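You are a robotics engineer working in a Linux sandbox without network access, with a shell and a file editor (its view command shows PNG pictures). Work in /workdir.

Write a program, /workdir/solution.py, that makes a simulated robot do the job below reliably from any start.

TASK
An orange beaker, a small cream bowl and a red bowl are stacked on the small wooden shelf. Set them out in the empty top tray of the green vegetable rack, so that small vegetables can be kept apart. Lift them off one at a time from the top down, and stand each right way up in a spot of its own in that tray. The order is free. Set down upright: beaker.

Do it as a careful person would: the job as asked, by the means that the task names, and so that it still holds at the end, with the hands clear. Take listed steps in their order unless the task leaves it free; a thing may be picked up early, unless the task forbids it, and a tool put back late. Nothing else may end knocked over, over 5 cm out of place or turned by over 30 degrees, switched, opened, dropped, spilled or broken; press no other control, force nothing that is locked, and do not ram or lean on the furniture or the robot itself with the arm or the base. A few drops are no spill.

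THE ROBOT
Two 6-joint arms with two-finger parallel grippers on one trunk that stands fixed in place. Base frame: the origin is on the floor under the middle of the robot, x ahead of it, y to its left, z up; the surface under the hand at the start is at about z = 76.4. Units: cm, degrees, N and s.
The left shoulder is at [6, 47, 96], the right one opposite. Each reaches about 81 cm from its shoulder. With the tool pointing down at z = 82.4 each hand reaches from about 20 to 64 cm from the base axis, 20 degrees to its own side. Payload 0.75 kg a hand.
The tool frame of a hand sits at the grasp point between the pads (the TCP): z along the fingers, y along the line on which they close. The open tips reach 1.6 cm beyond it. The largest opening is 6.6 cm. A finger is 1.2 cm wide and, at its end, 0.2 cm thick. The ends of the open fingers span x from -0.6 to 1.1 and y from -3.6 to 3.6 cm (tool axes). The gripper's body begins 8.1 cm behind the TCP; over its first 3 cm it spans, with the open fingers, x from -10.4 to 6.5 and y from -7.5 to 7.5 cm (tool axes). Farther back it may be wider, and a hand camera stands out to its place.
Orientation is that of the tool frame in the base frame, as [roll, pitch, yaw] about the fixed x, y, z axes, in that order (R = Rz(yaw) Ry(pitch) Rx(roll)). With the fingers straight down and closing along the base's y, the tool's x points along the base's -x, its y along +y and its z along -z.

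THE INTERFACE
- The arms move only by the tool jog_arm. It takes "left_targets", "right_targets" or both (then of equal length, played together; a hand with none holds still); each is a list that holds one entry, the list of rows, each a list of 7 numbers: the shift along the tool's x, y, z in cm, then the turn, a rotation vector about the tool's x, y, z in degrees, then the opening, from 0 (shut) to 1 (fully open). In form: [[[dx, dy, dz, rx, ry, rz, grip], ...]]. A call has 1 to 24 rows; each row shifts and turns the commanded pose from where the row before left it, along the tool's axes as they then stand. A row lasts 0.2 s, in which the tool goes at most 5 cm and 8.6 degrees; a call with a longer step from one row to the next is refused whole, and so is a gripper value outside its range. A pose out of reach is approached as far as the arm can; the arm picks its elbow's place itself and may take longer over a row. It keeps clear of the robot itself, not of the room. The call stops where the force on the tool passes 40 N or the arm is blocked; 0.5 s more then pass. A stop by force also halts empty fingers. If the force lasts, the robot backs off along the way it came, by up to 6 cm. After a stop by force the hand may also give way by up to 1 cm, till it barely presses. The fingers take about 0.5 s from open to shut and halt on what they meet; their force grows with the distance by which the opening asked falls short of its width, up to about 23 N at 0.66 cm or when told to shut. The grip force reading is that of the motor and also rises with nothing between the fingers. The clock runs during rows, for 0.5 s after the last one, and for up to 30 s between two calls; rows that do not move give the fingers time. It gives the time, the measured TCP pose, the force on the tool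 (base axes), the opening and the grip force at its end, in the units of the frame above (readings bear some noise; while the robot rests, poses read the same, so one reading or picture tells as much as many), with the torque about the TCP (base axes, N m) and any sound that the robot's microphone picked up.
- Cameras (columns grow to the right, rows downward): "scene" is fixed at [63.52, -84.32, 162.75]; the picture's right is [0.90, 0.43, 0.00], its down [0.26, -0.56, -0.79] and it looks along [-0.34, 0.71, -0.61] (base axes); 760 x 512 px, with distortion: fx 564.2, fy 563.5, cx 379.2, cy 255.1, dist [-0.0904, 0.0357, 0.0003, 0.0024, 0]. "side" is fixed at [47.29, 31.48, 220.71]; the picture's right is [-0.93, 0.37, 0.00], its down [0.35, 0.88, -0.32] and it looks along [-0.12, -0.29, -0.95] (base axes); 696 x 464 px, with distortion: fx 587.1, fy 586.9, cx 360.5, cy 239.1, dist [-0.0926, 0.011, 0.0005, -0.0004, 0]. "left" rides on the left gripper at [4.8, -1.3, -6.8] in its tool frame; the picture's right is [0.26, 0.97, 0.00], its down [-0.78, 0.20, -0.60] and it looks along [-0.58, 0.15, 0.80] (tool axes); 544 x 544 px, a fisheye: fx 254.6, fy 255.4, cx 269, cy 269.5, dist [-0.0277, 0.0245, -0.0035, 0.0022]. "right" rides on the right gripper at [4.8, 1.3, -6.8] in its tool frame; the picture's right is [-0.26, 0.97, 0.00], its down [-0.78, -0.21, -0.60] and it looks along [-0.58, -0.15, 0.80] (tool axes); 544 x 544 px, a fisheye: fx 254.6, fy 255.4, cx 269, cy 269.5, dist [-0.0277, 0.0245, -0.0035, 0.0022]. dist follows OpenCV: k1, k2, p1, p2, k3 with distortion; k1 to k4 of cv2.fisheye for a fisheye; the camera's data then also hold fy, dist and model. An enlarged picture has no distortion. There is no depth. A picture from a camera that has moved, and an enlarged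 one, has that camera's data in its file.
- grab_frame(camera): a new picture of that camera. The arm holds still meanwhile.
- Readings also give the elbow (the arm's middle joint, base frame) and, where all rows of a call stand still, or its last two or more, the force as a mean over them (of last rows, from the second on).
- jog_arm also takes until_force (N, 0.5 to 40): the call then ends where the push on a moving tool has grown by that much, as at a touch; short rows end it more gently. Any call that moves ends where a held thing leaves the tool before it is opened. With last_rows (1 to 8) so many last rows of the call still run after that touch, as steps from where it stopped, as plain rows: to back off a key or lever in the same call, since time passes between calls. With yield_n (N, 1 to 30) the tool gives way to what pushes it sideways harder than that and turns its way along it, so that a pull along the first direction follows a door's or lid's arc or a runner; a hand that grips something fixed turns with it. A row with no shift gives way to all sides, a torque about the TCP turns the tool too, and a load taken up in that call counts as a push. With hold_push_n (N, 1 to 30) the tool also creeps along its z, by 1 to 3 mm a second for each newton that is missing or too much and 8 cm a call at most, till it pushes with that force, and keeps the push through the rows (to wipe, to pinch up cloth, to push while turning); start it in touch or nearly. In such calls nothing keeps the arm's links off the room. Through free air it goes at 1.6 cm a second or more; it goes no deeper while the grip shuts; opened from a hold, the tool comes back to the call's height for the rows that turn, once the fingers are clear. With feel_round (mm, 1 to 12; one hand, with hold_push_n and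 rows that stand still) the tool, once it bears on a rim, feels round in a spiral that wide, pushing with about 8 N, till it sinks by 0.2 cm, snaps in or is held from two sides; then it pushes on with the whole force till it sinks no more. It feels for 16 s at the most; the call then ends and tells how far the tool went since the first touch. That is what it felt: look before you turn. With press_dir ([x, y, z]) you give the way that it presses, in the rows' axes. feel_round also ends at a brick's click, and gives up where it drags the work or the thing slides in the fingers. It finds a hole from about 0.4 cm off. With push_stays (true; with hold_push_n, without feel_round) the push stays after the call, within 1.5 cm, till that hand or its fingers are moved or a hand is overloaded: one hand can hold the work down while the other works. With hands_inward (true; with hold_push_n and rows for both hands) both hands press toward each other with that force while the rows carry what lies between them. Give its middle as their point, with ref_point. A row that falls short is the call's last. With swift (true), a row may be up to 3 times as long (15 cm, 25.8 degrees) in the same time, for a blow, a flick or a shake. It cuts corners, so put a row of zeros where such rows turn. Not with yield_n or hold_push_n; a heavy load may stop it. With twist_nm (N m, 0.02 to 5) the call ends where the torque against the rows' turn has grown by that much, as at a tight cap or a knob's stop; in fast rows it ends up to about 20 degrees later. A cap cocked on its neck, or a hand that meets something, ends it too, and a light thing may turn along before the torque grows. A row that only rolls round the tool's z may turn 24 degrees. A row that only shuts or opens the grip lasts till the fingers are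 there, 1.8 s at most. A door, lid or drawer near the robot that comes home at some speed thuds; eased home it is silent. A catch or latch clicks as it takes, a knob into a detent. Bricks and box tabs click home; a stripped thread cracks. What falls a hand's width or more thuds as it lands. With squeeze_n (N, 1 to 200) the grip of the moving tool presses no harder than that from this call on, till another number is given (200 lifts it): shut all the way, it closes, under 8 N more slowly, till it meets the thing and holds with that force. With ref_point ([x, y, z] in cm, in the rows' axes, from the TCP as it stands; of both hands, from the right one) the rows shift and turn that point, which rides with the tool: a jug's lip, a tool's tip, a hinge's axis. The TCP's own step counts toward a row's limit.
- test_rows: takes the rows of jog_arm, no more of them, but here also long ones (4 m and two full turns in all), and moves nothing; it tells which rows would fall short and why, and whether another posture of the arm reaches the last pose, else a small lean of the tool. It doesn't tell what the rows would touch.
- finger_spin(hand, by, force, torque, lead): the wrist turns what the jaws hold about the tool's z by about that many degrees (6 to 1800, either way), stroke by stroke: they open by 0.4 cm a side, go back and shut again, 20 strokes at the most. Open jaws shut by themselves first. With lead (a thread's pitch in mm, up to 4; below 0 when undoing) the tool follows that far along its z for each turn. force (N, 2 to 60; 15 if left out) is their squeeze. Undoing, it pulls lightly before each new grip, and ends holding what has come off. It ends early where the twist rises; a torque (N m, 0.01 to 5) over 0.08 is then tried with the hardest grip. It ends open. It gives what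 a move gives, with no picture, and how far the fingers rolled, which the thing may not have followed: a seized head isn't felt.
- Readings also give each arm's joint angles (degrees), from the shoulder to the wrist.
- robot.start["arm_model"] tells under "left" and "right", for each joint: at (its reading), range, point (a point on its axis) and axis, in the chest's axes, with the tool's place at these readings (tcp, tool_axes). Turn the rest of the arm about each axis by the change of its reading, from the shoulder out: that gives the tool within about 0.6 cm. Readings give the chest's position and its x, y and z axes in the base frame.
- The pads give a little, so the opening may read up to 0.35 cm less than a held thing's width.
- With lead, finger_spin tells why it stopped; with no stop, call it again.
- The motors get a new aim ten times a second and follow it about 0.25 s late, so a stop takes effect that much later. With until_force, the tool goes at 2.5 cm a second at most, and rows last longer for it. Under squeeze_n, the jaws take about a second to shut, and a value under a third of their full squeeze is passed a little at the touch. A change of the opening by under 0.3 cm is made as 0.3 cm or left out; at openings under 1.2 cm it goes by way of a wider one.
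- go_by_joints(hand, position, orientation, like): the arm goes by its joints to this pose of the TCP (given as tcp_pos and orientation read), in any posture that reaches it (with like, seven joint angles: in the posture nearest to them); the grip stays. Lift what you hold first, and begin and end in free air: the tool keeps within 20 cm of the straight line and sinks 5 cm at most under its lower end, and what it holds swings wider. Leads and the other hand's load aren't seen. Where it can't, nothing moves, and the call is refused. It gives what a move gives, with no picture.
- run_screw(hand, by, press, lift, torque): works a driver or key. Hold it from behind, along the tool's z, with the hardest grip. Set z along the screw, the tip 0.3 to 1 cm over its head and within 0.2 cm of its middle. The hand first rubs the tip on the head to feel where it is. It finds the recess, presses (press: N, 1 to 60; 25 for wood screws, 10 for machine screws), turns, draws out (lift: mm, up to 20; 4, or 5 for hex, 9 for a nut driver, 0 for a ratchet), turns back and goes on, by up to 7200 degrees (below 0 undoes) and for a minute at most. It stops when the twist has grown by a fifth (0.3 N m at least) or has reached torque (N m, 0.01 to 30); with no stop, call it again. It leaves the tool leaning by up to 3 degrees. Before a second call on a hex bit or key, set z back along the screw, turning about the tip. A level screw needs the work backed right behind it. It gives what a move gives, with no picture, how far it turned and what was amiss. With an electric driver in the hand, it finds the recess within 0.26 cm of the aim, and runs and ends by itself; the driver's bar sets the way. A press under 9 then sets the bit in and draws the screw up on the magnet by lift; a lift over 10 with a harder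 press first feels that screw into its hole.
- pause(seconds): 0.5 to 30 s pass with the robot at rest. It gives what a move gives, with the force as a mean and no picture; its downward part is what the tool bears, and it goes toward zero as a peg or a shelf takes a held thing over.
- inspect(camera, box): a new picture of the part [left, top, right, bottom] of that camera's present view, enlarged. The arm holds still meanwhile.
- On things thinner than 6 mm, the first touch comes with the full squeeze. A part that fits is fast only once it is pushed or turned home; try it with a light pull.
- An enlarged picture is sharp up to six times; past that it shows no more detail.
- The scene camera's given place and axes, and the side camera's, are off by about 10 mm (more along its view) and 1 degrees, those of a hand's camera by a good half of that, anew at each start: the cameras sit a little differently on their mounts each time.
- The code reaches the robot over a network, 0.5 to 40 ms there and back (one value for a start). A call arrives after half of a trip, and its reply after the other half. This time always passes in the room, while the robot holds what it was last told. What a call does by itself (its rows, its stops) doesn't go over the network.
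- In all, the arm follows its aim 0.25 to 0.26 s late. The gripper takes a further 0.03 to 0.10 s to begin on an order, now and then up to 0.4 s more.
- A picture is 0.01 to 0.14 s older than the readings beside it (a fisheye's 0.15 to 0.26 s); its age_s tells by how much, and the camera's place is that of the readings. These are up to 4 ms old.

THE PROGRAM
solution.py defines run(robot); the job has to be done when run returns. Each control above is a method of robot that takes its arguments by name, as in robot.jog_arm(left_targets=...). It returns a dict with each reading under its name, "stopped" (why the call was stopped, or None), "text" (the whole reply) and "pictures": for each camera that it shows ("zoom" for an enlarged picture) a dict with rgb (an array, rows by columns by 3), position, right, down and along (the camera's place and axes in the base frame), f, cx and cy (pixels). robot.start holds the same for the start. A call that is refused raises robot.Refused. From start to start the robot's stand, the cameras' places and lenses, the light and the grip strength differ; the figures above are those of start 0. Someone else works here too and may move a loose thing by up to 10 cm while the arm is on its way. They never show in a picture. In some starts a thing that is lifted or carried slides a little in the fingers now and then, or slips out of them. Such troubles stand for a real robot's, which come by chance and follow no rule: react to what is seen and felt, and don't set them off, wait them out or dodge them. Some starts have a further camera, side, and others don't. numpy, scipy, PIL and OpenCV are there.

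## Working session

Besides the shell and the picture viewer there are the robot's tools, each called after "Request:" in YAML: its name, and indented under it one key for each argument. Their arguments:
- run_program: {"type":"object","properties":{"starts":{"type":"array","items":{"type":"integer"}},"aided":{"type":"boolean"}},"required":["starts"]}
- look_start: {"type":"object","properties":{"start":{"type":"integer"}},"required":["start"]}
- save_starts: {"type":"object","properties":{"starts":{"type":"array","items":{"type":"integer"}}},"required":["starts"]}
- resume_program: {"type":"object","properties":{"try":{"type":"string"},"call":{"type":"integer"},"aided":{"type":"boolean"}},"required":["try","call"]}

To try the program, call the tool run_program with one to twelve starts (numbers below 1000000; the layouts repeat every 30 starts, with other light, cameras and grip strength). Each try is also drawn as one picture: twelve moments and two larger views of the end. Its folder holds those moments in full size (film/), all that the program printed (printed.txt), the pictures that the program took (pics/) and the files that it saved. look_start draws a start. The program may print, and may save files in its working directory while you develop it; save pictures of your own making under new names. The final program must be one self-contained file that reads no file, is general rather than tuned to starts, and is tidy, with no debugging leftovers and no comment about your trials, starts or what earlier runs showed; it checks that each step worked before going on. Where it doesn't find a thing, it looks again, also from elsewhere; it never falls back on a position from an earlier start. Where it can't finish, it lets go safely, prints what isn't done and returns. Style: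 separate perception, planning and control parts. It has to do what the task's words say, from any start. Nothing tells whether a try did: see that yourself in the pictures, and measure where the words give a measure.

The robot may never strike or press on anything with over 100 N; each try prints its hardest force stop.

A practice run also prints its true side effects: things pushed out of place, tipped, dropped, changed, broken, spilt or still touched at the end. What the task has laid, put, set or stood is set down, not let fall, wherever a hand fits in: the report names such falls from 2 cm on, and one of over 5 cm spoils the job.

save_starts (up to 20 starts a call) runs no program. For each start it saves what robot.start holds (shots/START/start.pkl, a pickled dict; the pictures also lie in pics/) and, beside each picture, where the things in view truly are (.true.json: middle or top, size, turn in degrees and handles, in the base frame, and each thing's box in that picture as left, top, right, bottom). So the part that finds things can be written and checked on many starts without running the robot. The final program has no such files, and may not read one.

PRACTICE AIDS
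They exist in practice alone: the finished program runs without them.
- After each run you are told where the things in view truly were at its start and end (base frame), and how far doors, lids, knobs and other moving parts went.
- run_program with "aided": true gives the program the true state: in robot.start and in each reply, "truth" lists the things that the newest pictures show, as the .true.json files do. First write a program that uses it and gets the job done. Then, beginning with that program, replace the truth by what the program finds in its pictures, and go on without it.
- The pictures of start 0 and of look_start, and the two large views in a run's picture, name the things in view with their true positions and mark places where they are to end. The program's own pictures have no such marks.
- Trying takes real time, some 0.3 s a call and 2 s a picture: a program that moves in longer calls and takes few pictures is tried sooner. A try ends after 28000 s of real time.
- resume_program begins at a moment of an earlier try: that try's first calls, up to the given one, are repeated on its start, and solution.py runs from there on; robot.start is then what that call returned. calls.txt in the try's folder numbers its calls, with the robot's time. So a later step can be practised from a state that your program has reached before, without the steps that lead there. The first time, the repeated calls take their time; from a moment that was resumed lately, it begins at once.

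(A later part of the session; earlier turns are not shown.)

```bash
cd /workdir && cat src/12_tray.py src/20_planning.py
```

```text
# ---- The tray -----------------------------------------------------------------------------

def tray_outline(step=0.8, corner=3.0):
    """Points along the walls' top in the tray's axes, with the outward direction at each."""
    points, outward = [], []
    for along in (0, 1):
        for side in (-1, 1):
            for place in np.arange(corner - TRAY_HALF[along], TRAY_HALF[along] - corner, step):
                out = side * np.eye(3)[1 - along]
                points.append(place * np.eye(3)[along] + TRAY_HALF[1 - along] * out + TRAY_WALL * UP)
                outward.append(out)
    return np.array(points), np.array(outward)


def propose_tray(views):
    """A rough pose of the tray: the best match of its rectangle to the green that is seen from above."""
    xs, ys = np.meshgrid(np.arange(0.0, 90.0), np.arange(-100.0, 100.0), indexing="ij")
    plane = np.stack([xs, ys, np.full(xs.shape, WORK_HEIGHT + TRAY_WALL)], axis=-1)
    votes = np.zeros(xs.shape, np.float32)
    for view in views:
        pixels = view.project(plane)
        votes += view.shows(pixels) * (2 * greenness(view.colours(pixels)) - 1)
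    offsets = np.stack(np.meshgrid(np.arange(-36, 37), np.arange(-36, 37), [0], indexing="ij"), axis=-1)[:, :, 0]
    best_score, best = 300.0, None
    for yaw in range(0, 180, 3):
        rot = turn(np.radians(yaw) * UP)
        margin = Tray(Pose(np.zeros(3), rot)).margin(offsets)
        scores = cv2.filter2D(votes, -1, np.where(margin > 0, 1.0, -1.0 * (margin > -4)), borderType=cv2.BORDER_CONSTANT)
        index = np.unravel_index(scores.argmax(), scores.shape)
        if scores[index] > best_score:
            best_score, best = scores[index], Tray(Pose(plane[index] - TRAY_WALL * UP, rot))
    return best


def refine_tray(view, guess, pivot, spread=3.0, reaches=(60, 40, 24, 12, 6, 3, 2)):
    """Fits the walls' outline. The picture's lean about a pivot is fitted too, since the tray is level.

    Returns the tray, the rotation that levels the view, and the length of outline that agrees.
    """
    points, outward = tray_outline()
    inside = np.sum((points - guess.pose.local(view.pose.pos)) * outward, axis=1) > 0.5
    points, outward = points[inside], outward[inside]
    spreads = np.r_[spread, spread, 0.6, np.radians([2 * spread, 3.0, 3.0])]

    def tray_pose(x):
        return guess.pose.turned(turn(x[3] * UP), pivot).shifted(x[:3])

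    def predict(x, places=points):
        return view.project(tray_pose(x).apply(places), view.pose.turned(turn([x[4], x[5], 0.0]), pivot))

    def green_ends(pixels, normals):
        return sum(greenness(view.colours(pixels - step * normals)) - greenness(view.colours(pixels + step * normals))
                   for step in (1.0, 2.5)) / 2

    x = np.zeros(6)
    for reach in reaches:
        pixels = predict(x)
        normals = across(pixels, predict(x, points + 0.05 * np.cross(UP, outward)))
        normals *= np.sign(np.sum((predict(x, points + 0.05 * outward) - pixels) * normals, axis=1, keepdims=True))
        found, strength = best_offsets(pixels, normals, reach, green_ends)
        in_sight = view.shows(found + 3 * normals) & view.shows(found - 3 * normals)
        x, errors = fit_edges(predict, x, spreads, found, normals,
                              0.2 * in_sight * ramp(strength, 0.3, 0.6), max(reach / 3, 1.0))
    agrees = in_sight & (np.abs(errors) < 2) & (strength > 0.4)
    return Tray(tray_pose(x)), turn([x[4], x[5], 0.0]), 0.8 * float(agrees.sum())

# ======================================================================================
# Planning
# ======================================================================================

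class Trouble(Exception):
    """A step could not be done as planned."""


# ---- The arm ------------------------------------------------------------------------------

def joints_for(hand, pos, rot):
    """Waist, shoulder, elbow and the three wrist angles (degrees) for any array of tool poses."""
    wrist = pos - WRIST_TO_TCP * rot[..., 2] - SHOULDERS[hand]
    span = np.linalg.norm(wrist, axis=-1)
    slope = np.arccos(wrist[..., 2] / span)
    upper = np.hypot(*UPPER_ARM)

    def corner(beside, opposite):
        return np.arccos(np.clip((beside ** 2 + span ** 2 - opposite ** 2) / (2 * beside * span), -1, 1))

    waist = np.arctan2(wrist[..., 1], wrist[..., 0])
    shoulder = slope - corner(upper, FOREARM) - np.arctan2(*UPPER_ARM)
    forearm = slope + corner(FOREARM, upper)
    frame = Rotation.from_euler("ZY", np.stack([waist, forearm], axis=-1).reshape(-1, 2)).as_matrix()
    rest = frame.reshape(*waist.shape, 3, 3).swapaxes(-1, -2) @ rot
    return np.degrees(np.stack([waist, shoulder, forearm - shoulder, np.arctan2(rest[..., 1, 2], rest[..., 0, 2]),
                                np.arccos(np.clip(rest[..., 2, 2], -1, 1)),
                                np.arctan2(rest[..., 2, 1], -rest[..., 2, 0])], axis=-1))


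def pose_for(hand, joints):
    waist, shoulder, elbow = joints[:3]
    upper = Rotation.from_euler("ZY", [waist, shoulder], degrees=True)
    forearm = Rotation.from_euler("ZY", [waist, shoulder + elbow], degrees=True)
    tool = forearm * Rotation.from_euler("ZYZ", joints[3:], degrees=True)
    wrist = SHOULDERS[hand] + upper.apply([UPPER_ARM[0], 0, UPPER_ARM[1]]) + forearm.apply(FOREARM * UP)
    return Pose(wrist + tool.apply(WRIST_TO_TCP * UP), tool.as_matrix())


def joint_margin(joints):
    """Degrees to the nearest end of a joint's working range; below 0 for a pose out of reach."""
    return np.minimum(joints - JOINT_RANGES[:, 0], JOINT_RANGES[:, 1] - joints).min(axis=-1)


# ---- What may be touched on the way ---------------------------------------------------------

def finger_balls(gap):
    """Balls (x, y, z, radius) in the tool's axes along the fingers."""
    return np.array([[*finger_point(side, gap, back, edge, True), 0.0]
                     for side in (-1, 1) for back in (0.0, 1.5, 3.0, 4.5) for edge in (0, 1)])


def body_balls(hand, gap):
    """The same for the rest of the hand: finger roots, rail, cameras and wrist."""
    roots = [[x, side * (gap / 2 + 1.6), z, 1.4] for x in (-1.5, 1.9) for side in (-1, 1) for z in (-4.9, -6.8)]
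    rail = [[x, y, -9.6, 2.0] for x in (-1.0, 1.0) for y in (-6.0, -3.0, 0.0, 3.0, 6.0)]
    cameras = [[5.3, -1.3 * WARE_SIDE[hand], -7.4, 2.2], [-8.0, -1.0, -11.5, 3.6], [-8.0, 1.0, -11.5, 3.6]]
    wrist = [[0.0, 0.0, z, 4.5] for z in (-13.5, -17.0, -21.0)]
    return np.array(roots + rail + cameras + wrist)


def placed(balls, pos, rot):
    """Balls given in the tool's axes, at any array of tool poses."""
    centres = balls[:, :3] @ rot.swapaxes(-1, -2) + pos[..., None, :]
    return np.concatenate([centres, np.broadcast_to(balls[:, 3:], (*centres.shape[:-1], 1))], axis=-1)


def outside(beside, above):
    """Distance from a solid, given how far a point lies beside it and above it."""
    return np.hypot(np.maximum(beside, 0), np.maximum(above, 0)) + np.minimum(np.maximum(beside, above), 0)


class Scene:
    """Where the tray, the shelf and the wares were last seen."""

    def __init__(self, tray):
        self.tray = tray
        self.rims = {}
        self.stack_foot = None
        self.balls = np.zeros((0, 4))

    def with_balls(self, balls):
        """The same scene with further things in the way."""
        scene = copy(self)
        scene.balls = balls
        return scene

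    def note(self, ware, rim):
        """Takes over a new sighting of a ware, or forgets it if there is none."""
        if rim is None:
            self.rims.pop(ware, None)
        else:
            self.rims[ware] = rim

    def in_tray(self, rim):
        return self.tray.margin(rim.centre) > 0 and rim.centre[2] < self.tray.floor + 14

    def nested(self, rim):
        """The wares that share a stack with a rim, its own included."""
        return {rim.ware} | {other.ware for other in self.rims.values()
                             if np.linalg.norm(flat(other.middle - rim.middle)) < max(other.ware.radius, rim.ware.radius)}

    def move_tray(self, tray):
        """Takes over a new sighting of the tray; what stands in it goes along."""
        change = tray.pose @ self.tray.pose.inverse()
        self.rims = {ware: rim.moved(change) if self.in_tray(rim) else rim for ware, rim in self.rims.items()}
        self.tray = tray

    @property
    def shelf_end(self):
        """The horizontal direction along the tray toward the end at which the shelf stands."""
        along = self.tray.pose.rot[:, 0]
        return along * np.sign(along @ (self.stack_foot - self.tray.pose.pos))

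    def clearance(self, balls, ignore=(), supports=True):
        """The least distance of balls (..., n, 4) from everything; supports are the tray's floor and the shelf."""
        points, z = balls[..., :3], balls[..., 2]
        local = self.tray.pose.local(points)
        margin = self.tray.margin(points)
        back = self.tray.pose.rot[:, 1] * np.sign(self.tray.pose.rot[0, 1])
        distances = [outside(np.abs(margin - TRAY_SIDE / 2) - TRAY_SIDE / 2, local[..., 2] - TRAY_WALL),
                     outside(np.linalg.norm(np.abs(local[..., :2]) - TRAY_HALF, axis=-1) - 2.5, local[..., 2] - TRAY_POST),
                     TRAY_HALF[1] - (points - self.tray.pose.pos) @ back,
                     outside(points[..., 0] - ROBOT_PLATE[0], z - ROBOT_PLATE[1])]
        if supports:
            distances.append(local[..., 2])
        if self.stack_foot is not None:
            offset = points - self.stack_foot
            beyond = offset @ self.shelf_end
            past_tray = (points - self.tray.pose.pos) @ self.shelf_end - TRAY_HALF[0]
            behind = offset @ back
            distances += [outside(np.maximum(room - beyond, -front - behind), offset[..., 2] - height)
                          for room, front, height in CLUTTER]
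            distances.append(outside(CLUTTER[0][0] - behind, -beyond - 2))
            if supports:
                distances.append(outside(np.maximum(5 - past_tray, -14 - behind), offset[..., 2]))
        for ware, rim in self.rims.items():
            if ware not in ignore:
                along = (points - rim.middle) @ rim.axis
                beside = np.linalg.norm(points - rim.middle - along[..., None] * rim.axis, axis=-1)
                distances.append(outside(beside - ware.radius - ware.half_band, np.abs(along) - ware.height / 2))
        for ball in self.balls:
            distances.append(np.linalg.norm(points - ball[:3], axis=-1) - ball[3])
        return (np.min(distances, axis=0) - balls[..., 3]).min(axis=-1)


# ---- Grips and spots ------------------------------------------------------------------------

@dataclass(frozen=True)
class Grip:
    """A pinch on a ware's wall: where round the rim, and how far the hand leans along the wall (degrees)."""
    hand: str
    azimuth: float
    lean: float

    def pose(self, rim, rise=0.0, inward=0.0):
        """The tool's pose in the pinch, or drawn back up the wall, or off it toward the ware's middle."""
        ware = rim.ware
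        flare, lean = np.radians([ware.flare, self.lean])
        bite = ware.bite * min(1.0, np.cos(lean) / np.cos(np.radians(30)))
        out = turn_between(UP, rim.axis) @ heading(self.azimuth)
        along = np.cross(rim.axis, out)
        up_wall = np.cos(flare) * rim.axis + np.sin(flare) * out
        into = np.cross(up_wall, along)
        rot = axes_from(-np.cos(lean) * up_wall - np.sin(lean) * along, WARE_SIDE[self.hand] * into)
        pads = rim.centre + ware.radius * out + (rise - bite / 2) * up_wall + inward * into
        return Pose(pads - rot @ [np.mean(TIP_X), 0.0, TIP_Z - bite / 2 / np.cos(lean)], rot)

    def lookout(self, rim):
        """The pose from which the hand has a close look before it goes for the rim."""
        return self.pose(rim).shifted(LOOK_RISE * unit(rim.axis + 0.5 * UP))


@dataclass(frozen=True)
class Placing:
    """Where a held ware is to stand, and the tool's orientation there."""
    spot: Rim
    rot: np.ndarray
    score: float = 0.0

    def pose(self, held):
        """The tool's pose that stands a ware, whose rim is given in the tool's axes, on the spot."""
        rot = turn_between(self.rot @ held.axis, self.spot.axis) @ self.rot
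        return Pose(self.spot.centre - rot @ held.centre, rot)


def way_in(hand, rim):
    """From a spot in the tray to the place over the walls from which a ware is lowered to it."""
    inward = unit(flat(SHOULDERS[hand]) - rim.centre * [1, 1, 0])
    return (TRAY_WALL + 2.0) * UP + (rim.ware.radius - rim.ware.foot_radius) * inward


def lift_for(scene, rim):
    """How far a ware has to rise to come free of what it stands on or in."""
    under = [scene.rims[ware].centre[2] + 2.0 for ware in scene.nested(rim) if ware is not rim.ware]
    ground = scene.tray.floor if scene.tray.margin(rim.centre) > 0 else scene.stack_foot[2]
    return max(under + [ground + FREE_RISE]) - rim.bottom


def pose_quality(scene, hand, places, rot, away, ware, among):
    """How good, up to 1, it is to hold a ware with the tool at some places and on its way from them.

    The fingers may go among some wares. At 0 or below a place won't do.
    """
    pos = places + np.array([0.0, 0.3, 0.6, 1.0])[:, None, None] * away
    quality = np.minimum(joint_margin(joints_for(hand, pos, rot)).min(axis=0) / 10, 1.0)
    pos = pos[:, quality > 0]
    room = np.minimum(scene.clearance(placed(finger_balls(PINCH_GAP), pos, rot), among),
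                      scene.clearance(placed(body_balls(hand, PINCH_GAP), pos, rot), {ware}))
    quality[quality > 0] = np.minimum(quality[quality > 0], (room.min(axis=0) - 0.3) / 2.2)
    return quality


def room_at(scene, ware, spots):
    """The gap between a ware and the tray's walls or the other wares, with its middle at some spots."""
    room = scene.tray.margin(spots) - TRAY_SIDE - ware.radius
    for other in scene.rims.values():
        if other.ware is not ware and scene.in_tray(other):
            apart = np.linalg.norm((spots - other.middle)[..., :2], axis=-1) - np.linalg.norm(flat(other.centre - other.middle))
            room = np.minimum(room, apart - ware.radius - other.ware.radius - 2.0)
    return room


def well_placed(scene, ware):
    """Whether a ware stands upright on the tray's floor, apart from the others."""
    rim = scene.rims.get(ware)
    return (rim is not None and scene.in_tray(rim) and rim.tilt < UPRIGHT and rim.bottom < scene.tray.floor + 2.0
            and room_at(scene, ware, rim.centre) > -1.2)


def home_of(scene, ware):
    """Where a ware should end: the first to come goes farthest from the shelf."""
    return scene.tray.pose.pos + HOMES[TOP_DOWN.index(ware)] * scene.shelf_end + ware.height * UP


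def plan_take(scene, hand, rim, lean, failed):
    """The best grip with a given lean on a ware where it stands, and its quality; grips that failed count less."""
    among = scene.nested(rim) if rim.ware is CREAM else {rim.ware}
    options = []
    for azimuth in range(0, 360, 15):
        grip = Grip(hand, azimuth, lean)
        pose = grip.pose(rim)
        joints = joints_for(hand, pose.pos, pose.rot)
        high_side = (pose.pos - grip.pose(replace(rim, axis=UP)).pos)[2] / rim.ware.radius
        ease = min(joint_margin(joints), 40) / 400 - abs(joints[5]) / 3000 + 0.5 * high_side
        doubt = 0.6 ** sum(other.hand == hand and abs(wrapped(other.azimuth - azimuth)) < 25 for other in failed)
        quality = ramp(unit(pose.apply(CAMERA_PLACES[hand]) - rim.centre) @ rim.axis, 0.2, 0.4)
        for away in (grip.lookout(rim).pos - pose.pos, lift_for(scene, rim) * UP):
            if quality > 0:
                quality = min(quality, pose_quality(scene, hand, pose.pos[None], pose.rot, away, rim.ware, among)[0])
        options.append((doubt * quality, ease * (quality > 0), grip))
    quality, _, grip = max(options, key=lambda option: option[0] + option[1])
    return grip, quality


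def plan_put(scene, hand, pose, held):
    """Spots for a held ware, each with its turn there, from the tool's pose now; the best first."""
    ware = held.ware
    grid = np.stack(np.meshgrid(np.arange(-24, 24.1, 1.5), np.arange(-10.5, 10.6, 1.5), [ware.height]), axis=-1)
    spots = scene.tray.pose.apply(grid.reshape(-1, 3))
    spots = spots[room_at(scene, ware, spots) > 1.0]
    if len(spots) == 0:
        return []
    roomy = room_at(scene, ware, spots) / 3.0
    astray = np.linalg.norm(spots - home_of(scene, ware), axis=1)
    away = way_in(hand, Rim(ware, spots, UP))
    upright = turn_between(pose.rot @ held.axis, UP) @ pose.rot
    roll = joints_for(hand, pose.pos, pose.rot)[5]
    placings = []
    for yaw in range(-180, 180, 15):
        rot = turn(np.radians(yaw) * UP) @ upright
        places = spots - rot @ held.centre
        quality = np.minimum(pose_quality(scene, hand, places, rot, away, ware, {ware}), roomy)
        score = np.where(quality > 0, quality - 0.03 * np.minimum(astray, 8.0) - 0.002 * astray, -np.inf)
        best = score.argmax()
        if quality[best] > 0:
            twist = abs(joints_for(hand, places[best], rot)[5] - roll)
            placings.append(Placing(Rim(ware, spots[best], UP), rot, score[best] - abs(yaw) / 1500 - ramp(twist, 120, 240)))
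    return sorted(placings, key=lambda placing: -placing.score)


def plan_grip(scene, rim, failed):
    """The grip that serves best to bring a ware to its spot in the tray, or toward it; None if there is none."""
    best, best_score = None, -np.inf
    most = 40 if rim.tilt < 45 else 60
    for lean, hand in product(sorted(range(-most, most + 1, 10), key=abs), HANDS):
        handicap = 2.8 / rim.ware.radius * (lean / most) ** 2
        if 1.95 - handicap > best_score:
            grip, quality = plan_take(scene, hand, rim, lean, failed)
            if quality > 0 and quality + 0.95 - handicap > best_score:
                pose = grip.pose(rim)
                placings = plan_put(scene, hand, pose, rim.moved(pose.inverse()))
                if placings and quality + placings[0].score - handicap > best_score:
                    best, best_score = grip, quality + placings[0].score - handicap
    return best


def plan_move(scene, tidied, failed):
    """The ware to move next and the grip for it; tidied counts how often each has been brought toward its home.

    First come wares that stand badly in the tray, then those that stand where the next has to come in,
    then the top of the stack. If that finds no room, the others are moved closer to their homes.
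    """
    def astray(ware):
        return (scene.rims[ware].centre - home_of(scene, ware)) @ scene.shelf_end

    def on_top(ware):
        return ware is min(scene.nested(scene.rims[ware]), key=TOP_DOWN.index)

    waiting = [ware for ware in TOP_DOWN if not well_placed(scene, ware)]
    standing = sorted((ware for ware in TOP_DOWN if ware not in waiting), key=tidied.get)
    untidy = [ware for ware in waiting if scene.in_tray(scene.rims[ware])]
    in_the_way = [ware for ware in standing if tidied[ware] == 0 and astray(ware) > 5.0]
    spare = [ware for ware in standing if tidied[ware] < 3 and astray(ware) > 2.0]
    for ware in filter(on_top, dict.fromkeys(untidy + in_the_way + waiting + spare)):
        grip = plan_grip(scene, scene.rims[ware].steadied(), failed[ware])
        if grip:
            return ware, grip
    raise Trouble(f"no hand can bring the {waiting[0].name} to a free spot")


# ---- Viewpoints and routes ------------------------------------------------------------------

def hand_balls(hand, gap):
    return np.concatenate([finger_balls(gap), body_balls(hand, gap)])


def rest_pose(hand):
    """Tool down, high over the robot's own plate."""
    side = np.sign(SHOULDERS[hand][1])
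    return pose_for(hand, np.array([-62.0 * side, -20.0, 92.0, 0.0, 108.0, 0.0]))


def survey_pose(tray):
    """From where a hand's camera sees the whole tray past the open fingers."""
    return Pose(tray.pose.pos + [-1.0, 0.0, 33.0], axes_from([0.12, 0.0, -1.0], heading(90)))


def shelf_guesses(tray):
    """Where the foot of the stack may be: off either end of the rack, the one nearer the robot first."""
    ends = [tray.pose.pos + side * (TRAY_HALF[0] + 15) * tray.pose.rot[:, 0] + [-3.0, 0.0, 10.0] for side in (1, -1)]
    return sorted(ends, key=lambda end: abs(end[1]))


def viewpoints(scene, hand, target, distance, present):
    """A few poses, reachable and free, that point the tool at a target from unlike sides; the handiest first."""
    options = []
    for lean in (0, 15, 30, 45):
        for side in (0, -45, 45, -90, 90, -135, 135) if lean else (0,):
            back = np.cos(np.radians(lean)) * UP + np.sin(np.radians(lean)) * heading(bearing(SHOULDERS[hand] - target) + side)
            for roll in range(0, 360, 30):
                pose = Pose(target + distance * back, axes_from(-back, heading(roll)))
                joints = joints_for(hand, pose.pos, pose.rot)
                if joint_margin(joints) > 3 and scene.clearance(placed(hand_balls(hand, FULL_GAP), pose.pos, pose.rot)) > 3:
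                    options.append((lean + abs(side) / 10 + present.distance(pose)[1] / 6, pose))
    chosen = []
    for _, pose in sorted(options, key=lambda option: option[0]):
        if all(angle_between(pose.rot[:, 2], other.rot[:, 2]) > 35 for other in chosen):
            chosen.append(pose)
    return chosen


def hump(part):
    """How much of a detour is taken at some part of the way."""
    return min(1.0, 4 * part, 4 * (1 - part))


def glide(start, goal, step, point=np.zeros(3), detour=np.zeros(3)):
    """Poses from start to goal. A point of the tool goes straight or by a detour; the tool turns about the vertical."""
    _, _, z, w = Rotation.from_matrix(goal.rot @ start.rot.T).as_quat()
    yaw = np.radians(wrapped(np.degrees(2 * np.arctan2(z, w))))
    lean = turn_vector(start.rot.T @ turn(-yaw * UP) @ goal.rot)
    first, last = start.apply(point), goal.apply(point)
    angle = abs(yaw) + np.linalg.norm(lean)
    length = np.linalg.norm(last - first) + 2.5 * np.linalg.norm(detour) + np.linalg.norm(point) * angle
    count = int(np.ceil(max(length / step, np.degrees(angle) / (2.0 * step), 1)))
    poses = []
    for part in np.arange(1, count + 1) / count:
        rot = turn(part * yaw * UP) @ start.rot @ turn(part * lean)
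        poses.append(Pose(first + part * (last - first) + hump(part) * detour - rot @ point, rot))
    return poses


def swing(hand, start, goal, step, detour):
    """The same with the joints turning evenly, so that none runs into the end of its range."""
    first, last = joints_for(hand, start.pos, start.rot), joints_for(hand, goal.pos, goal.rot)
    length = start.distance(goal)[0] + 2.5 * np.linalg.norm(detour)
    count = int(np.ceil(max(length / step, np.abs(last - first).max() / (2.0 * step), 1)))
    return [pose_for(hand, first + part * (last - first)).shifted(hump(part) * detour) for part in np.arange(1, count + 1) / count]


def plan_route(scene, hand, start, goal, gap, step, held=None):
    """Poses along the freest of several ways to a goal, or None; held is a ware's rim in the tool's axes."""
    balls = hand_balls(hand, gap)
    if held:
        balls = np.concatenate([balls, np.pad(ware_points(held), ((0, 0), (0, 1)))])
    point = held.centre if held else np.zeros(3)
    inward = unit(flat(SHOULDERS[hand] - (start.pos + goal.pos) / 2))
    least_margin = min(-4.0, joint_margin(joints_for(hand, start.pos, start.rot)) - 2.0)
    options = []
    for by_joints, pull, rise in product((False,) if held else (False, True), (0.0, 4.0, 9.0), (0, 2, 4, 7, 10, 14, 19)):
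        detour = rise * UP + pull * inward
        poses = swing(hand, start, goal, step, detour) if by_joints else glide(start, goal, step, point, detour)
        pos, rot = np.array([p.pos for p in [start] + poses]), np.array([p.rot for p in [start] + poses])
        joints = joints_for(hand, pos, rot)
        if joint_margin(joints).min() < least_margin or np.abs(np.diff(joints, axis=0)).max() > 60:
            continue
        room = scene.clearance(placed(balls, pos, rot), {held.ware} if held else ())
        if room.min() > min(0.5, room[0] - 0.2, room[-1] - 0.2):
            options.append((min(room.min(), 2.0 if held else 4.0) - 0.04 * rise - 0.1 * pull - by_joints, poses))
    return max(options, key=lambda option: option[0])[1] if options else None
```

```bash
cd /workdir && cat src/30_control.py src/40_job.py
```

```text
# ======================================================================================
# Control
# ======================================================================================

class Arm:
    """One arm with its gripper and camera.

    Friction holds each joint back, so the aim leads the wanted pose by an amount that is
    learnt for each joint and for each way that it turns.
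    """

    def __init__(self, robot, hand):
        self.robot, self.hand = robot, hand
        self._read(robot.start)
        self.aim, self.opening = self.pose, FULL_GAP
        self.lead = np.array([-JOINT_PLAY, JOINT_PLAY])
        self.rising = np.zeros(6, bool)
        self.nominal_mount = self.pose.inverse() @ camera_pose(robot.start["pictures"][hand])
        self.mount, self.mount_agreement = self.nominal_mount, 0.0
        self.gains = white_gains(robot.start["pictures"][hand]["rgb"])

    def _read(self, reply):
        self.pose = Pose(np.array(reply[f"{self.hand}_tcp_pos"], float),
                         Rotation.from_euler("xyz", reply[f"{self.hand}_orientation"], degrees=True).as_matrix())
        self.gap, self.force = reply[f"{self.hand}_finger_gap"], reply[f"{self.hand}_ft_force"]

    def _joints(self, pose):
        return joints_for(self.hand, pose.pos, pose.rot)

    def _present_lead(self):
        return np.where(self.rising, self.lead[1], self.lead[0])

    def _send(self, aims):
        """Plays aims as rows, one every 0.2 s."""
        steps = [self.aim]
        for aim in aims:
            length, angle = steps[-1].distance(aim)
            count = int(max(length / 4.8, angle / 8.4)) + 1
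            steps += [steps[-1].toward(aim, (n + 1) / count) for n in range(count)]
        changes = [before.inverse() @ after for before, after in zip(steps, steps[1:])]
        rows = np.array([[*c.pos, *np.degrees(turn_vector(c.rot)), self.opening / FULL_GAP] for c in changes]).tolist()
        for first in range(0, len(rows), 24):
            reply = self.robot.jog_arm(**{f"{self.hand}_targets": [rows[first:first + 24]]})
            self._read(reply)
            if reply["stopped"]:
                self.aim, self.lead = self.pose, np.array([-JOINT_PLAY, JOINT_PLAY])
                raise Trouble(reply["stopped"])
            self.aim = steps[min(first + 24, len(rows))]

    def follow(self, poses, free=True):
        """Goes through poses. A move that ends in free air shows how much lead the joints need."""
        start = reached = self._joints(self.pose)
        aims = []
        for pose in poses:
            joints = self._joints(pose)
            moving = np.abs(joints - reached) > 0.12
            self.rising = np.where(moving, joints > reached, self.rising)
            reached = np.where(moving, joints, reached)
            aims.append(pose_for(self.hand, joints + self._present_lead()))
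        self._send(aims + aims[-1:])
        if free:
            now = self._joints(self.pose)
            change = np.clip(self._joints(self.aim) - now - self._present_lead(), -2.0, 2.0)
            new_posture = np.abs(now - start).max() > 6
            self.lead += change * (np.array([~self.rising, self.rising]) | new_posture)
            play = np.clip(self.lead[1] - self.lead[0], 0.0, 3 * JOINT_PLAY)
            self.lead = self._present_lead() + np.array([-play * self.rising, play * ~self.rising])

    def move(self, goal, step=1.0, free=True):
        self.follow(glide(self.pose, goal, step), free)

    def shift(self, by, step=1.0):
        self.move(self.pose.shifted(by), step)

    def nudge(self, by):
        """Shifts the aim itself, whatever the hand has made of it so far."""
        self._send([self.aim.shifted(by)])

    def settle(self, point):
        """Brings the TCP onto a point close by; small errors sideways are left to the wrist, which has the least play."""
        for _ in range(4):
            error = np.abs(self.pose.local(point))
            if np.all(error < [0.25, 0.08, 0.35]):
                return
            if np.all(error < [0.6, 0.6, 0.35]):
                wrist = self.pose.apply(-WRIST_TO_TCP * UP)
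                self.follow([self.pose.turned(turn_between(self.pose.pos - wrist, point - wrist), wrist)])
            else:
                self.move(Pose(point, self.pose.rot))

    def touch_down(self, height):
        """Lowers the hand step by step till its load bears. Returns how far above an expected height the TCP is then.

        Friction, too, makes the hand fall behind its aim, so well above that height only a firm push counts.
        """
        lag, above = 0.0, self.pose.pos[2] - height
        while above > -2.5:
            before = above
            self.nudge(-0.3 * UP)
            above = self.pose.pos[2] - height
            lag = max(0.0, lag + 0.2 - (before - above))
            if (lag > 0.2 and above < 0.5) or (lag > 0.05 and self.force[2] > 9.0 + 6.0 * ramp(above, 0.0, 2.0)):
                self.nudge(0.4 * UP)
                break
        return above

    def set_gap(self, gap):
        self.opening = gap
        self._send([self.aim] * 3)

    def look(self):
        picture = self.robot.grab_frame(camera=self.hand)["pictures"][self.hand]
        self.pose = camera_pose(picture) @ self.nominal_mount.inverse()
        return self.view_of(picture)

    def view_of(self, picture):
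        """A picture from the present pose, with the camera's true place and the fingers marked as hiding."""
        view = View(picture, self.gains)
        if self.gap > FULL_GAP - 0.2 and self.mount_agreement < 0.85:
            mount, agreement = fit_camera_mount(view, self.nominal_mount, self.gap)
            if agreement > self.mount_agreement:
                self.mount, self.mount_agreement = mount, agreement
        view.pose = self.pose @ self.mount
        for side in (-1, 1):
            view.hide(self.pose.apply(finger_hull(side, self.gap)))
            view.hide(self.pose.apply(finger_root(side, self.gap)))
        return view

# ======================================================================================
# The job
# ======================================================================================

@dataclass
class Load:
    """A ware in a hand: its rim in the tool's axes, where it was taken, and how often putting it has failed."""
    arm: Arm
    held: Rim
    origin: Placing
    setbacks: int = 0


class Job:
    """Looks round, moves one ware at a time, and after any trouble backs off and looks round again."""

    def __init__(self, robot):
        self.robot = robot
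        self.arms = {hand: Arm(robot, hand) for hand in HANDS}
        self.scene = None
        self.load = None
        self.failed = {ware: [] for ware in TOP_DOWN}
        self.tidied = {ware: 0 for ware in TOP_DOWN}

    # ---- Getting about

    def other(self, arm):
        return next(other for other in self.arms.values() if other is not arm)

    def nearest_arm(self, point):
        return self.arms[min(HANDS, key=lambda hand: np.linalg.norm(SHOULDERS[hand] - point))]

    @property
    def keeper(self):
        """The arm that watches the tray."""
        return self.nearest_arm(self.scene.tray.pose.pos)

    def route(self, arm, goal, gap):
        other = self.other(arm)
        scene = self.scene.with_balls(placed(body_balls(other.hand, other.gap), other.pose.pos, other.pose.rot))
        held = self.load.held if self.load and self.load.arm is arm else None
        return plan_route(scene, arm.hand, arm.pose, goal, max(arm.gap, gap), 2.0 if held else 3.0, held)

    def go(self, arm, goal, gap):
        route = self.route(arm, goal, gap)
        if route is None:
            raise Trouble(f"the {arm.hand} hand has no free way")
        arm.opening = gap
        arm.follow(route)

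    def park(self, arm):
        goal = survey_pose(self.scene.tray) if arm is self.keeper else rest_pose(arm.hand)
        if arm.pose.distance(goal)[0] > 3 or arm.opening < FULL_GAP:
            self.go(arm, goal, FULL_GAP)

    def clear_hands(self):
        """Brings the empty hands up out of whatever they are among, and parks them."""
        for arm in self.arms.values():
            if self.scene.clearance(placed(hand_balls(arm.hand, FULL_GAP), arm.pose.pos, arm.pose.rot)) < 2.0:
                arm.set_gap(max(arm.opening, TIGHT_GAP))
                arm.shift(6.0 * UP)
        self.park(self.other(self.keeper))
        self.park(self.keeper)

    # ---- Looking round

    def fixed_view(self):
        return View(self.robot.grab_frame(camera="scene")["pictures"]["scene"])

    def find_tray(self):
        tray = propose_tray([arm.look() for arm in self.arms.values()])
        if tray is None:
            for arm in self.arms.values():
                arm.move(rest_pose(arm.hand), 3.0)
            tray = propose_tray([self.fixed_view()] + [arm.look() for arm in self.arms.values()])
        if tray is None:
            raise Trouble("the tray is not in sight")
        self.scene = Scene(tray)

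    def survey_tray(self):
        """Sees the tray and what stands in it afresh; wares that are no longer to be seen there are forgotten."""
        scene, arm = self.scene, self.keeper
        self.park(arm)
        view = arm.look()
        tray, level, length = refine_tray(view, scene.tray, arm.pose.pos)
        if length < 60:
            scene.move_tray(propose_tray([view, self.fixed_view()]) or scene.tray)
            raise Trouble("the tray is not where it was expected")
        scene.move_tray(tray)
        view.pose = view.pose.turned(level, arm.pose.pos)
        for ware in TOP_DOWN:
            known = scene.rims.get(ware)
            if (known is None or scene.in_tray(known)) and not (self.load and self.load.held.ware is ware):
                guess = Rim(ware, tray.pose.pos + ware.height * UP if known is None else known.centre, UP)
                scene.note(ware, sight_rim(view, guess, standing_in(tray, ware)))

    def unseen(self):
        return [ware for ware in TOP_DOWN if ware not in self.scene.rims]

    def search(self, ground):
        """Looks for the unseen wares round a point on the shelf or the tray's floor, from one side after another."""
        scene, arm = self.scene, self.nearest_arm(ground)
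        for pose in viewpoints(scene, arm.hand, ground + 10 * UP, 15.0, arm.pose):
            if self.unseen() and self.route(arm, pose, FULL_GAP):
                self.go(arm, pose, FULL_GAP)
                view = arm.look()
                for rim in sight_stack(view, self.unseen(), ground):
                    scene.note(rim.ware, rim)
                for ware in self.unseen():
                    scene.note(ware, sight_fallen(view, ware, ground))

    def find_stack(self):
        scene = self.scene
        for scene.stack_foot in shelf_guesses(scene.tray):
            self.search(scene.stack_foot)
            if RED in scene.rims:
                scene.stack_foot = scene.rims[RED].centre - RED.height * UP
                return
        scene.stack_foot = None
        raise Trouble("the stack is not in sight")

    def look_round(self):
        """Finds everything afresh."""
        if self.scene is None:
            self.find_tray()
        scene = self.scene
        if scene.stack_foot is not None:
            self.clear_hands()
        self.park(self.keeper)
        scene.rims = {ware: rim for ware, rim in scene.rims.items() if scene.in_tray(rim)}
        self.survey_tray()
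        if scene.stack_foot is None:
            self.find_stack()
        for ground in (scene.stack_foot, *scene.tray.pose.pos + np.outer([13.0, -13.0], scene.shelf_end)):
            if self.unseen():
                self.park(self.other(self.nearest_arm(ground)))
                self.search(ground)
        self.insist_on_all()

    def insist_on_all(self):
        for ware in self.unseen():
            raise Trouble(f"the {ware.name} is not in sight")

    def sight(self, arm, ware, reach):
        """Sees a ware afresh near where it was, or returns None. What it stands in is taken to have gone along."""
        scene, guess = self.scene, self.scene.rims[ware]
        rim = sight_rim(arm.look(), guess, within(guess.centre, reach, 3.0))
        if rim:
            for other in scene.nested(guess):
                scene.rims[other] = replace(scene.rims[other], centre=scene.rims[other].centre + rim.centre - guess.centre)
            scene.rims[ware] = rim
        return rim

    def check_load(self):
        """Sees and feels afresh how the ware sits in the fingers. Returns the picture."""
        arm, held = self.load.arm, self.load.held
        view = arm.look()
        seen = sight_held(view, arm.pose, held)
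        if arm.gap < (EMPTY_GAP / 2 if seen else EMPTY_GAP):
            self.load = None
            raise Trouble(f"the {held.ware.name} is not in the hand")
        self.load.held = seen or held
        return view

    # ---- Taking and putting

    def take(self, ware, grip):
        scene, arm = self.scene, self.arms[grip.hand]
        planned = scene.rims[ware].steadied()
        gap, inward = (TIGHT_GAP, 0.2) if ware is CREAM and RED in scene.nested(planned) else (PINCH_GAP, 0.0)

        def watch():
            rim = self.sight(arm, ware, 14.0)
            if rim is None:
                raise Trouble(f"the {ware.name} is not where it was")
            if np.linalg.norm(flat(rim.centre - planned.centre)) > 3.0:
                self.failed[ware].pop()
                raise Trouble(f"the {ware.name} has been moved")
            return rim

        self.park(self.other(arm))
        self.failed[ware].append(grip)
        self.go(arm, grip.lookout(planned), gap)
        arm.move(grip.pose(watch(), ware.bite + 1.3, inward))
        for _ in range(5):
            rim = watch()
            hover = grip.pose(rim, ware.bite + 1.3, inward).pos
            near = np.linalg.norm(hover - arm.pose.pos) < 0.7
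            arm.settle(hover)
            if near:
                break
        else:
            raise Trouble(f"the fingers don't come over the {ware.name}'s rim")
        entry = grip.pose(rim, ware.bite - 0.5, inward).pos
        arm.move(Pose(entry, arm.pose.rot), 0.5)
        arm.settle(entry)
        arm.move(Pose(grip.pose(rim, 0.0, inward).pos, arm.pose.rot), 0.5, free=False)
        rim = self.sight(arm, ware, 14.0) or rim
        held = rim.moved(arm.pose.inverse())
        if not between_fingers(held, gap):
            raise Trouble(f"the {ware.name}'s rim is not between the fingers")
        shallow = (arm.pose.pos - grip.pose(rim).pos) @ rim.axis
        if shallow > 0.2:
            arm.nudge(-min(shallow, 1.0) * rim.axis)
            held = rim.moved(arm.pose.inverse())
        arm.set_gap(0.0)
        self.load = Load(arm, held, Placing(rim.steadied(), arm.pose.rot))
        self.check_load()
        self.failed[ware].pop()

    def lift(self):
        """Raises the load straight up till it is free of what it stood on or in."""
        arm = self.load.arm
        for _ in range(3):
            rise = lift_for(self.scene, self.load.held.moved(arm.pose))
            if rise < 0.8:
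                break
            arm.shift(rise * UP, 0.7)
            self.check_load()

    def check_spot(self, placing):
        """With the load over its spot, sees the tray and the neighbours from there. Returns the placing as so seen."""
        scene, arm, ware = self.scene, self.load.arm, self.load.held.ware
        view = self.check_load()
        view.hide(ware_points(self.load.held.moved(arm.pose)))
        tray, _, length = refine_tray(view, scene.tray, arm.pose.pos, 1.0, (24, 12, 6, 3, 2))
        if length > 20:
            placing = replace(placing, spot=placing.spot.moved(tray.pose @ scene.tray.pose.inverse()))
            scene.move_tray(tray)
        for other, known in list(scene.rims.items()):
            if other is not ware and scene.in_tray(known):
                seen = sight_rim(view, known, standing_in(scene.tray, other))
                scene.note(other, seen if plain(seen) else known)
        if room_at(scene, ware, placing.spot.centre) < 0:
            raise Trouble(f"the spot for the {ware.name} is no longer free")
        return placing

    def put(self):
        """Carries the load to a free spot in the tray and sets it down."""
        scene, load = self.scene, self.load
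        arm, ware = load.arm, load.held.ware
        self.lift()
        if arm is not self.keeper:
            self.survey_tray()
            self.insist_on_all()
        inside = load.held.moved(arm.pose).bottom < scene.tray.floor + TRAY_WALL
        for placing in plan_put(scene, arm.hand, arm.pose, load.held):
            above = placing.pose(load.held).shifted(FREE_RISE * UP if inside else way_in(arm.hand, placing.spot))
            route = self.route(arm, above, 0.0)
            if route:
                break
        else:
            raise Trouble(f"there is no free spot in reach for the {ware.name}")
        arm.follow(route)
        self.set_down(self.check_spot(placing))
        self.tidied[ware] += arm is self.keeper

    def put_back(self):
        """Returns the load to where it was taken."""
        load = self.load
        self.lift()
        rise = lift_for(self.scene, load.origin.spot)
        self.go(load.arm, load.origin.pose(load.held).shifted(rise * UP), 0.0)
        self.check_load()
        self.set_down(load.origin)

    def set_down(self, placing):
        """Lowers the load from above its spot till it stands, and lets go."""
        load, arm = self.load, self.load.arm
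        arm.move(placing.pose(load.held).shifted(FREE_RISE * UP), 0.8)
        self.check_load()
        if not -2.5 < arm.touch_down(placing.pose(load.held).pos[2]) < 1.8:
            raise Trouble(f"the {load.held.ware.name} does not come to stand at the height of its spot")
        self.let_go()

    def let_go(self):
        """Opens the fingers and draws them up off a ware that stands."""
        self.check_load()
        arm, rim = self.load.arm, self.load.held.moved(self.load.arm.pose)
        self.scene.rims[rim.ware], self.load = rim, None
        arm.set_gap(PINCH_GAP)
        rim = self.sight(arm, rim.ware, 2.0) or rim
        aside = pinch_point(rim.moved(arm.pose.inverse()))[1] * arm.pose.rot[:, 1]
        arm.shift(flat(aside) + (rim.ware.bite + 2.5) * UP, 0.7)
        if not self.sight(arm, rim.ware, 3.0):
            raise Trouble(f"the {rim.ware.name} is not where it was set down")

    # ---- The whole

    def undone(self):
        return [ware for ware in TOP_DOWN if not (self.scene and well_placed(self.scene, ware))]

    def work(self):
        """Goes on from wherever the job stands. Returns whether a last look shows it done."""
        if self.load:
            self.load.setbacks += 1
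            self.check_load()
            if self.load.setbacks < 3:
                self.put()
            else:
                self.put_back()
        self.look_round()
        if not self.undone():
            return True
        for _ in range(2 * len(TOP_DOWN)):
            if self.undone():
                self.take(*plan_move(self.scene, self.tidied, self.failed))
                self.put()
        return False

    def attempt(self, step):
        """Does a step and returns its result; None after a trouble."""
        try:
            return step()
        except (Trouble, self.robot.Refused) as trouble:
            print(f"Trouble: {trouble}")
            return None

    def lower_anywhere(self):
        """The last resort with a load: straight down onto whatever is under it."""
        arm = self.load.arm
        self.attempt(lambda: arm.touch_down(self.scene.tray.floor + self.load.held.ware.height))
        self.let_go()

    def give_up(self):
        """Sets down what is held and takes the hands away."""
        for step in (self.put_back, self.lower_anywhere):
            if self.load:
                self.attempt(step)
        if self.scene and self.scene.stack_foot is not None:
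            self.attempt(self.clear_hands)

    def run(self):
        if not any(self.attempt(self.work) for _ in range(ROUNDS)):
            self.give_up()
        undone = ", ".join(ware.name for ware in self.undone())
        print(f"Not done: not seen standing apart in the tray: {undone}." if undone else "Done.")


def run(robot):
    Job(robot).run()
```

```bash
cd /workdir && cat build.sh dev_stub.py harness.py lg.sh dev_desc.py rel.py; ls runs | tail -8; cat show.py
```

```text
cat src/*.py > ${1:-sol.py}
import sys; sys.path.insert(0,'/workdir')
from harness import run
"""dev wrapper: logs calls, estimates and truth to log.txt / log.pkl"""
import sys,pickle,time,traceback,numpy as np
sys.path.insert(0,'/workdir')
import sol
np.set_printoptions(precision=2,suppress=True,linewidth=200)
class Wrap:
    def __init__(s,robot):
        s.r=robot;s.start=robot.start;s.Refused=robot.Refused;s.f=open('log.txt','w');s.n=0;s.np=0;s.truth=robot.start.get('truth');s.rec=[];s.clock=0
    def say(s,*a): print(*a,file=s.f,flush=True)
    def __getattr__(s,name):
        def call(**kw):
            r=getattr(s.r,name)(**kw);s.n+=1
            if r.get('truth') and r.get('pictures'): s.truth=r['truth']
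            if r.get('pictures'): s.np+=1
            if name=='jog_arm':
                h=[k for k in kw if k.endswith('_targets')][0][:-8];s.clock=r['clock']
                snd=[l for l in r['text'].split('\n') if 'sound' in l or 'hear' in l or 'thud' in l]
                s.say(f"  #{s.n} t{r['clock']:.0f} {h} rows {len(kw[h+'_targets'][0])}{' PUSH' if 'hold_push_n' in kw else ''} p",np.array(r[h+'_tcp_pos']),'gap',r[h+'_finger_gap'],'gf',r[h+'_grasp_force'],'F',np.array(r[h+'_ft_force']),r['stopped'] or '',*snd)
            else: s.say(f"  #{s.n} {name}",kw.get('camera',''),'pic',s.np)
            return r
        return call
    def true(s,ware):
        if not s.truth: return None
        for t in s.truth:
            if t['name']=='beaker' and ware.name=='beaker': return t
            if t['name']=='enamel bowl' and ware.name!='beaker' and (max(t['size'][:2])>13.4)==(ware.name=='red bowl'): return t
def run(robot,main=None):
    W=Wrap(robot);t0=time.time()
    def patch(obj,name,after):
        f=getattr(obj,name)
        def g(*a,**k):
            r=f(*a,**k);after(r,*a,**k);return r
        setattr(obj,name,g)
    arms=[];patch(sol.Arm,'__init__',lambda r,self,*a:arms.append(self));last=[None]
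    def seen(view,self,*a,**k):
        last[0]=self;W.rec.append(dict(n=W.n,hand=self.hand,tool=(self.pose.pos,self.pose.rot),cam=(view.pose.pos,view.pose.rot),gap=self.gap,pic=a[0],truth=W.truth,rims=[]))
    patch(sol.Arm,'view_of',seen)
    def rimlog(r,view,guess,*a,**k):
        ware=getattr(guess,'ware',guess);t=W.true(ware);W.rec[-1]['cam']=(view.pose.pos,view.pose.rot)
        W.rec[-1]['rims'].append((ware.name,None if r is None else (r.centre,r.axis,r.support,r.extent),(guess.centre,guess.axis) if guess is not ware else None))
        if r is None: W.say('   RIM',ware.name,'NONE',t and t['centre']);return
        loc=r.moved(last[0].pose.inverse())
        W.say('   RIM',ware.name,r.centre,f'tilt {r.tilt:.1f} sup {r.support:.2f} ext {r.extent:.2f} pinch',sol.pinch_point(loc),loc.axis,'' if not t else f"true {np.array(t['centre'])} tilt {t['tilt']}")
    patch(sol,'sight_rim',rimlog)
    patch(sol,'sight_held',lambda r,view,tool,held:rimlog(r and r.moved(tool),view,held.moved(tool)))
    patch(sol,'refine_tray',lambda r,*a,**k:W.say('   TRAY',r[0].pose.pos,round(sol.bearing(r[0].pose.rot[:,0]),1),np.degrees(sol.turn_vector(r[1])),round(r[2],2)))
    patch(sol,'plan_grip',lambda r,scene,rim,*a,**k:W.say('PLAN',rim.ware.name,r))
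    patch(sol,'sight_fallen',lambda r,view,ware,g:(W.say('   FALLEN'),rimlog(r,view,ware)))
    patch(sol,'plan_put',lambda r,*a,**k:sys._getframe(2).f_code.co_name!='plan_grip' and W.say('PUT',r and (r[0].spot.centre,round(float(r[0].score),2))))
    patch(sol.Arm,'follow',lambda r,self,poses,*a,**k:W.say('        err',self.pose.pos-poses[-1].pos,round(self.pose.distance(poses[-1])[1],1),'lead',self.lead[:,1:3].T.ravel(),'elbow',round(self._joints(self.pose)[2])))
    pr=print
    sol.print=lambda *a:(W.say('PRINT',*a),pr(*a))
    try: (main or sol.run)(W)
    except Exception as e:
        W.say(traceback.format_exc());print('EXC',repr(e))
    finally:
        W.say('mounts',[(a.hand,a.mount.pos-a.nominal_mount.pos,round(a.mount_agreement,2)) for a in arms],'real s',round(time.time()-t0))
        pickle.dump(W.rec,open('log.pkl','wb'))
# lg.sh RUN [pattern] : compact log
grep -v '^        err' runs/$1/log.txt | sed -e 's/  */ /g' -e 's/\[ /[/g' | cut -c1-${2:-190}
import sys,pickle; sys.path.insert(0,'/workdir')
import harness,sol,numpy as np
REST={'beaker':(81.4,2.85),'cream bowl':(79.2,3.2),'red bowl':(79.45,4.0)}
def run(robot):
    data=[];job=[]
    def main(W):
        def touch_down(arm,lowest):
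            ware=job[0].load.held.ware;t=W.true(ware);z0,r=REST[ware.name]
            contact=arm.pose.pos[2]-(t['centre'][2]-z0-r*np.sin(np.radians(t['tilt'])))
            rec=dict(hand=arm.hand,ware=ware.name,contact=contact,expected=lowest+2.5,lead=arm.lead.copy(),rising=arm.rising.copy(),steps=[])
            def note(): rec['steps'].append((arm.aim.pos,arm.aim.rot,arm.pose.pos,arm.pose.rot,arm.gap))
            note();extra=0
            while extra<5 and len(rec['steps'])<30:
                arm.nudge(-0.35*sol.UP);note()
                extra+=arm.pose.pos[2]<contact+0.15
            data.append(rec);arm.nudge(0.9*sol.UP)
        sol.Arm.touch_down=touch_down
        job.append(sol.Job(W));job[0].run()
    harness.run(robot,main)
    pickle.dump(data,open('desc.pkl','wb'))
# per release: true state before and after opening
import glob,re,sys,numpy as np
REST={'beaker':81.4,'cream':79.2,'red':79.45}
for f in sorted(glob.glob('runs/'+sys.argv[1]+'/log.txt')):
    L=[re.sub(r' +',' ',l).replace('[ ','[') for l in open(f) if not l.startswith('        err')]
    out=[]
    for i,l in enumerate(L):
        m=re.search(r'(\w+) rows 3 p .* gap 2\.[12]',l)
        if m and 'RIM' in L[i-1] and i>3 and ' rows 1 ' in L[i-3]:
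            t=re.search(r'true \[(.*?)\] tilt (\d+)',L[i-1]);w=L[i-1].split()[1]
            F=float(re.search(r' F \[(.*?)\]',L[i-4]).group(1).split()[2])
            out.append('%s-%s %+.1f/%s F%.0f'%(m.group(1)[0],w[:3],float(t.group(1).split()[2])-REST[w],t.group(2),F) if t else '?')
    print(f.split('/')[1],' | '.join(out))
019_start39
019_start40
020_start11
020_start14
020_start22
020_start41
020_start42
020_start43
"""show.py RUN first last [scale] : hand pictures of a run with the fitted rims"""
import sys,pickle,glob,numpy as np,cv2
from sol import *
from mont import mont
def load(run):
    rec=pickle.load(open(glob.glob(f'runs/{run}')[0]+'/log.pkl','rb'));g={}
    for r in rec:
        if r['hand'] not in g: g[r['hand']]=white_gains(r['pic']['rgb'])
        r['gains']=g[r['hand']]
    return rec
def view(r):
    v=View(r['pic'],r['gains']);v.pose=Pose(*r['cam']);T=Pose(*r['tool'])
    for side in(-1,1):
        v.hide(T.apply(finger_hull(side,r['gap'])));v.hide(T.apply(finger_root(side,r['gap'])))
    return v
W={w.name:w for w in TOP_DOWN}
def draw(r):
    v=view(r);im=v.rgb.copy()
    for name,f,g in r['rims']:
        if f:
            for p in v.project(f[0]+W[name].radius*spokes(f[1],40)): cv2.circle(im,tuple(np.rint(p).astype(int)),1,(0,255,255),-1)
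    cv2.putText(im,f"#{r['n']}",(5,25),0,.8,(255,255,0),2);return im
if __name__=='__main__':
    rec=load(sys.argv[1])
    if ',' in sys.argv[2]: sel=[r for r in rec if r['n'] in map(int,sys.argv[2].strip(',').split(','))];sc=float(sys.argv[3]) if len(sys.argv)>3 else .7
    else: sel=[r for r in rec if int(sys.argv[2])<=r['n']<=int(sys.argv[3])];sc=float(sys.argv[4]) if len(sys.argv)>4 else .7
    mont([draw(r) for r in sel],min(len(sel),int(1600/(544*sc))),'v/a.png',sc)
```

```bash
cd /workdir && sh build.sh && cp dev_stub.py solution.py && python3 -c "import sol; print('ok')"
```

```text
ok
```

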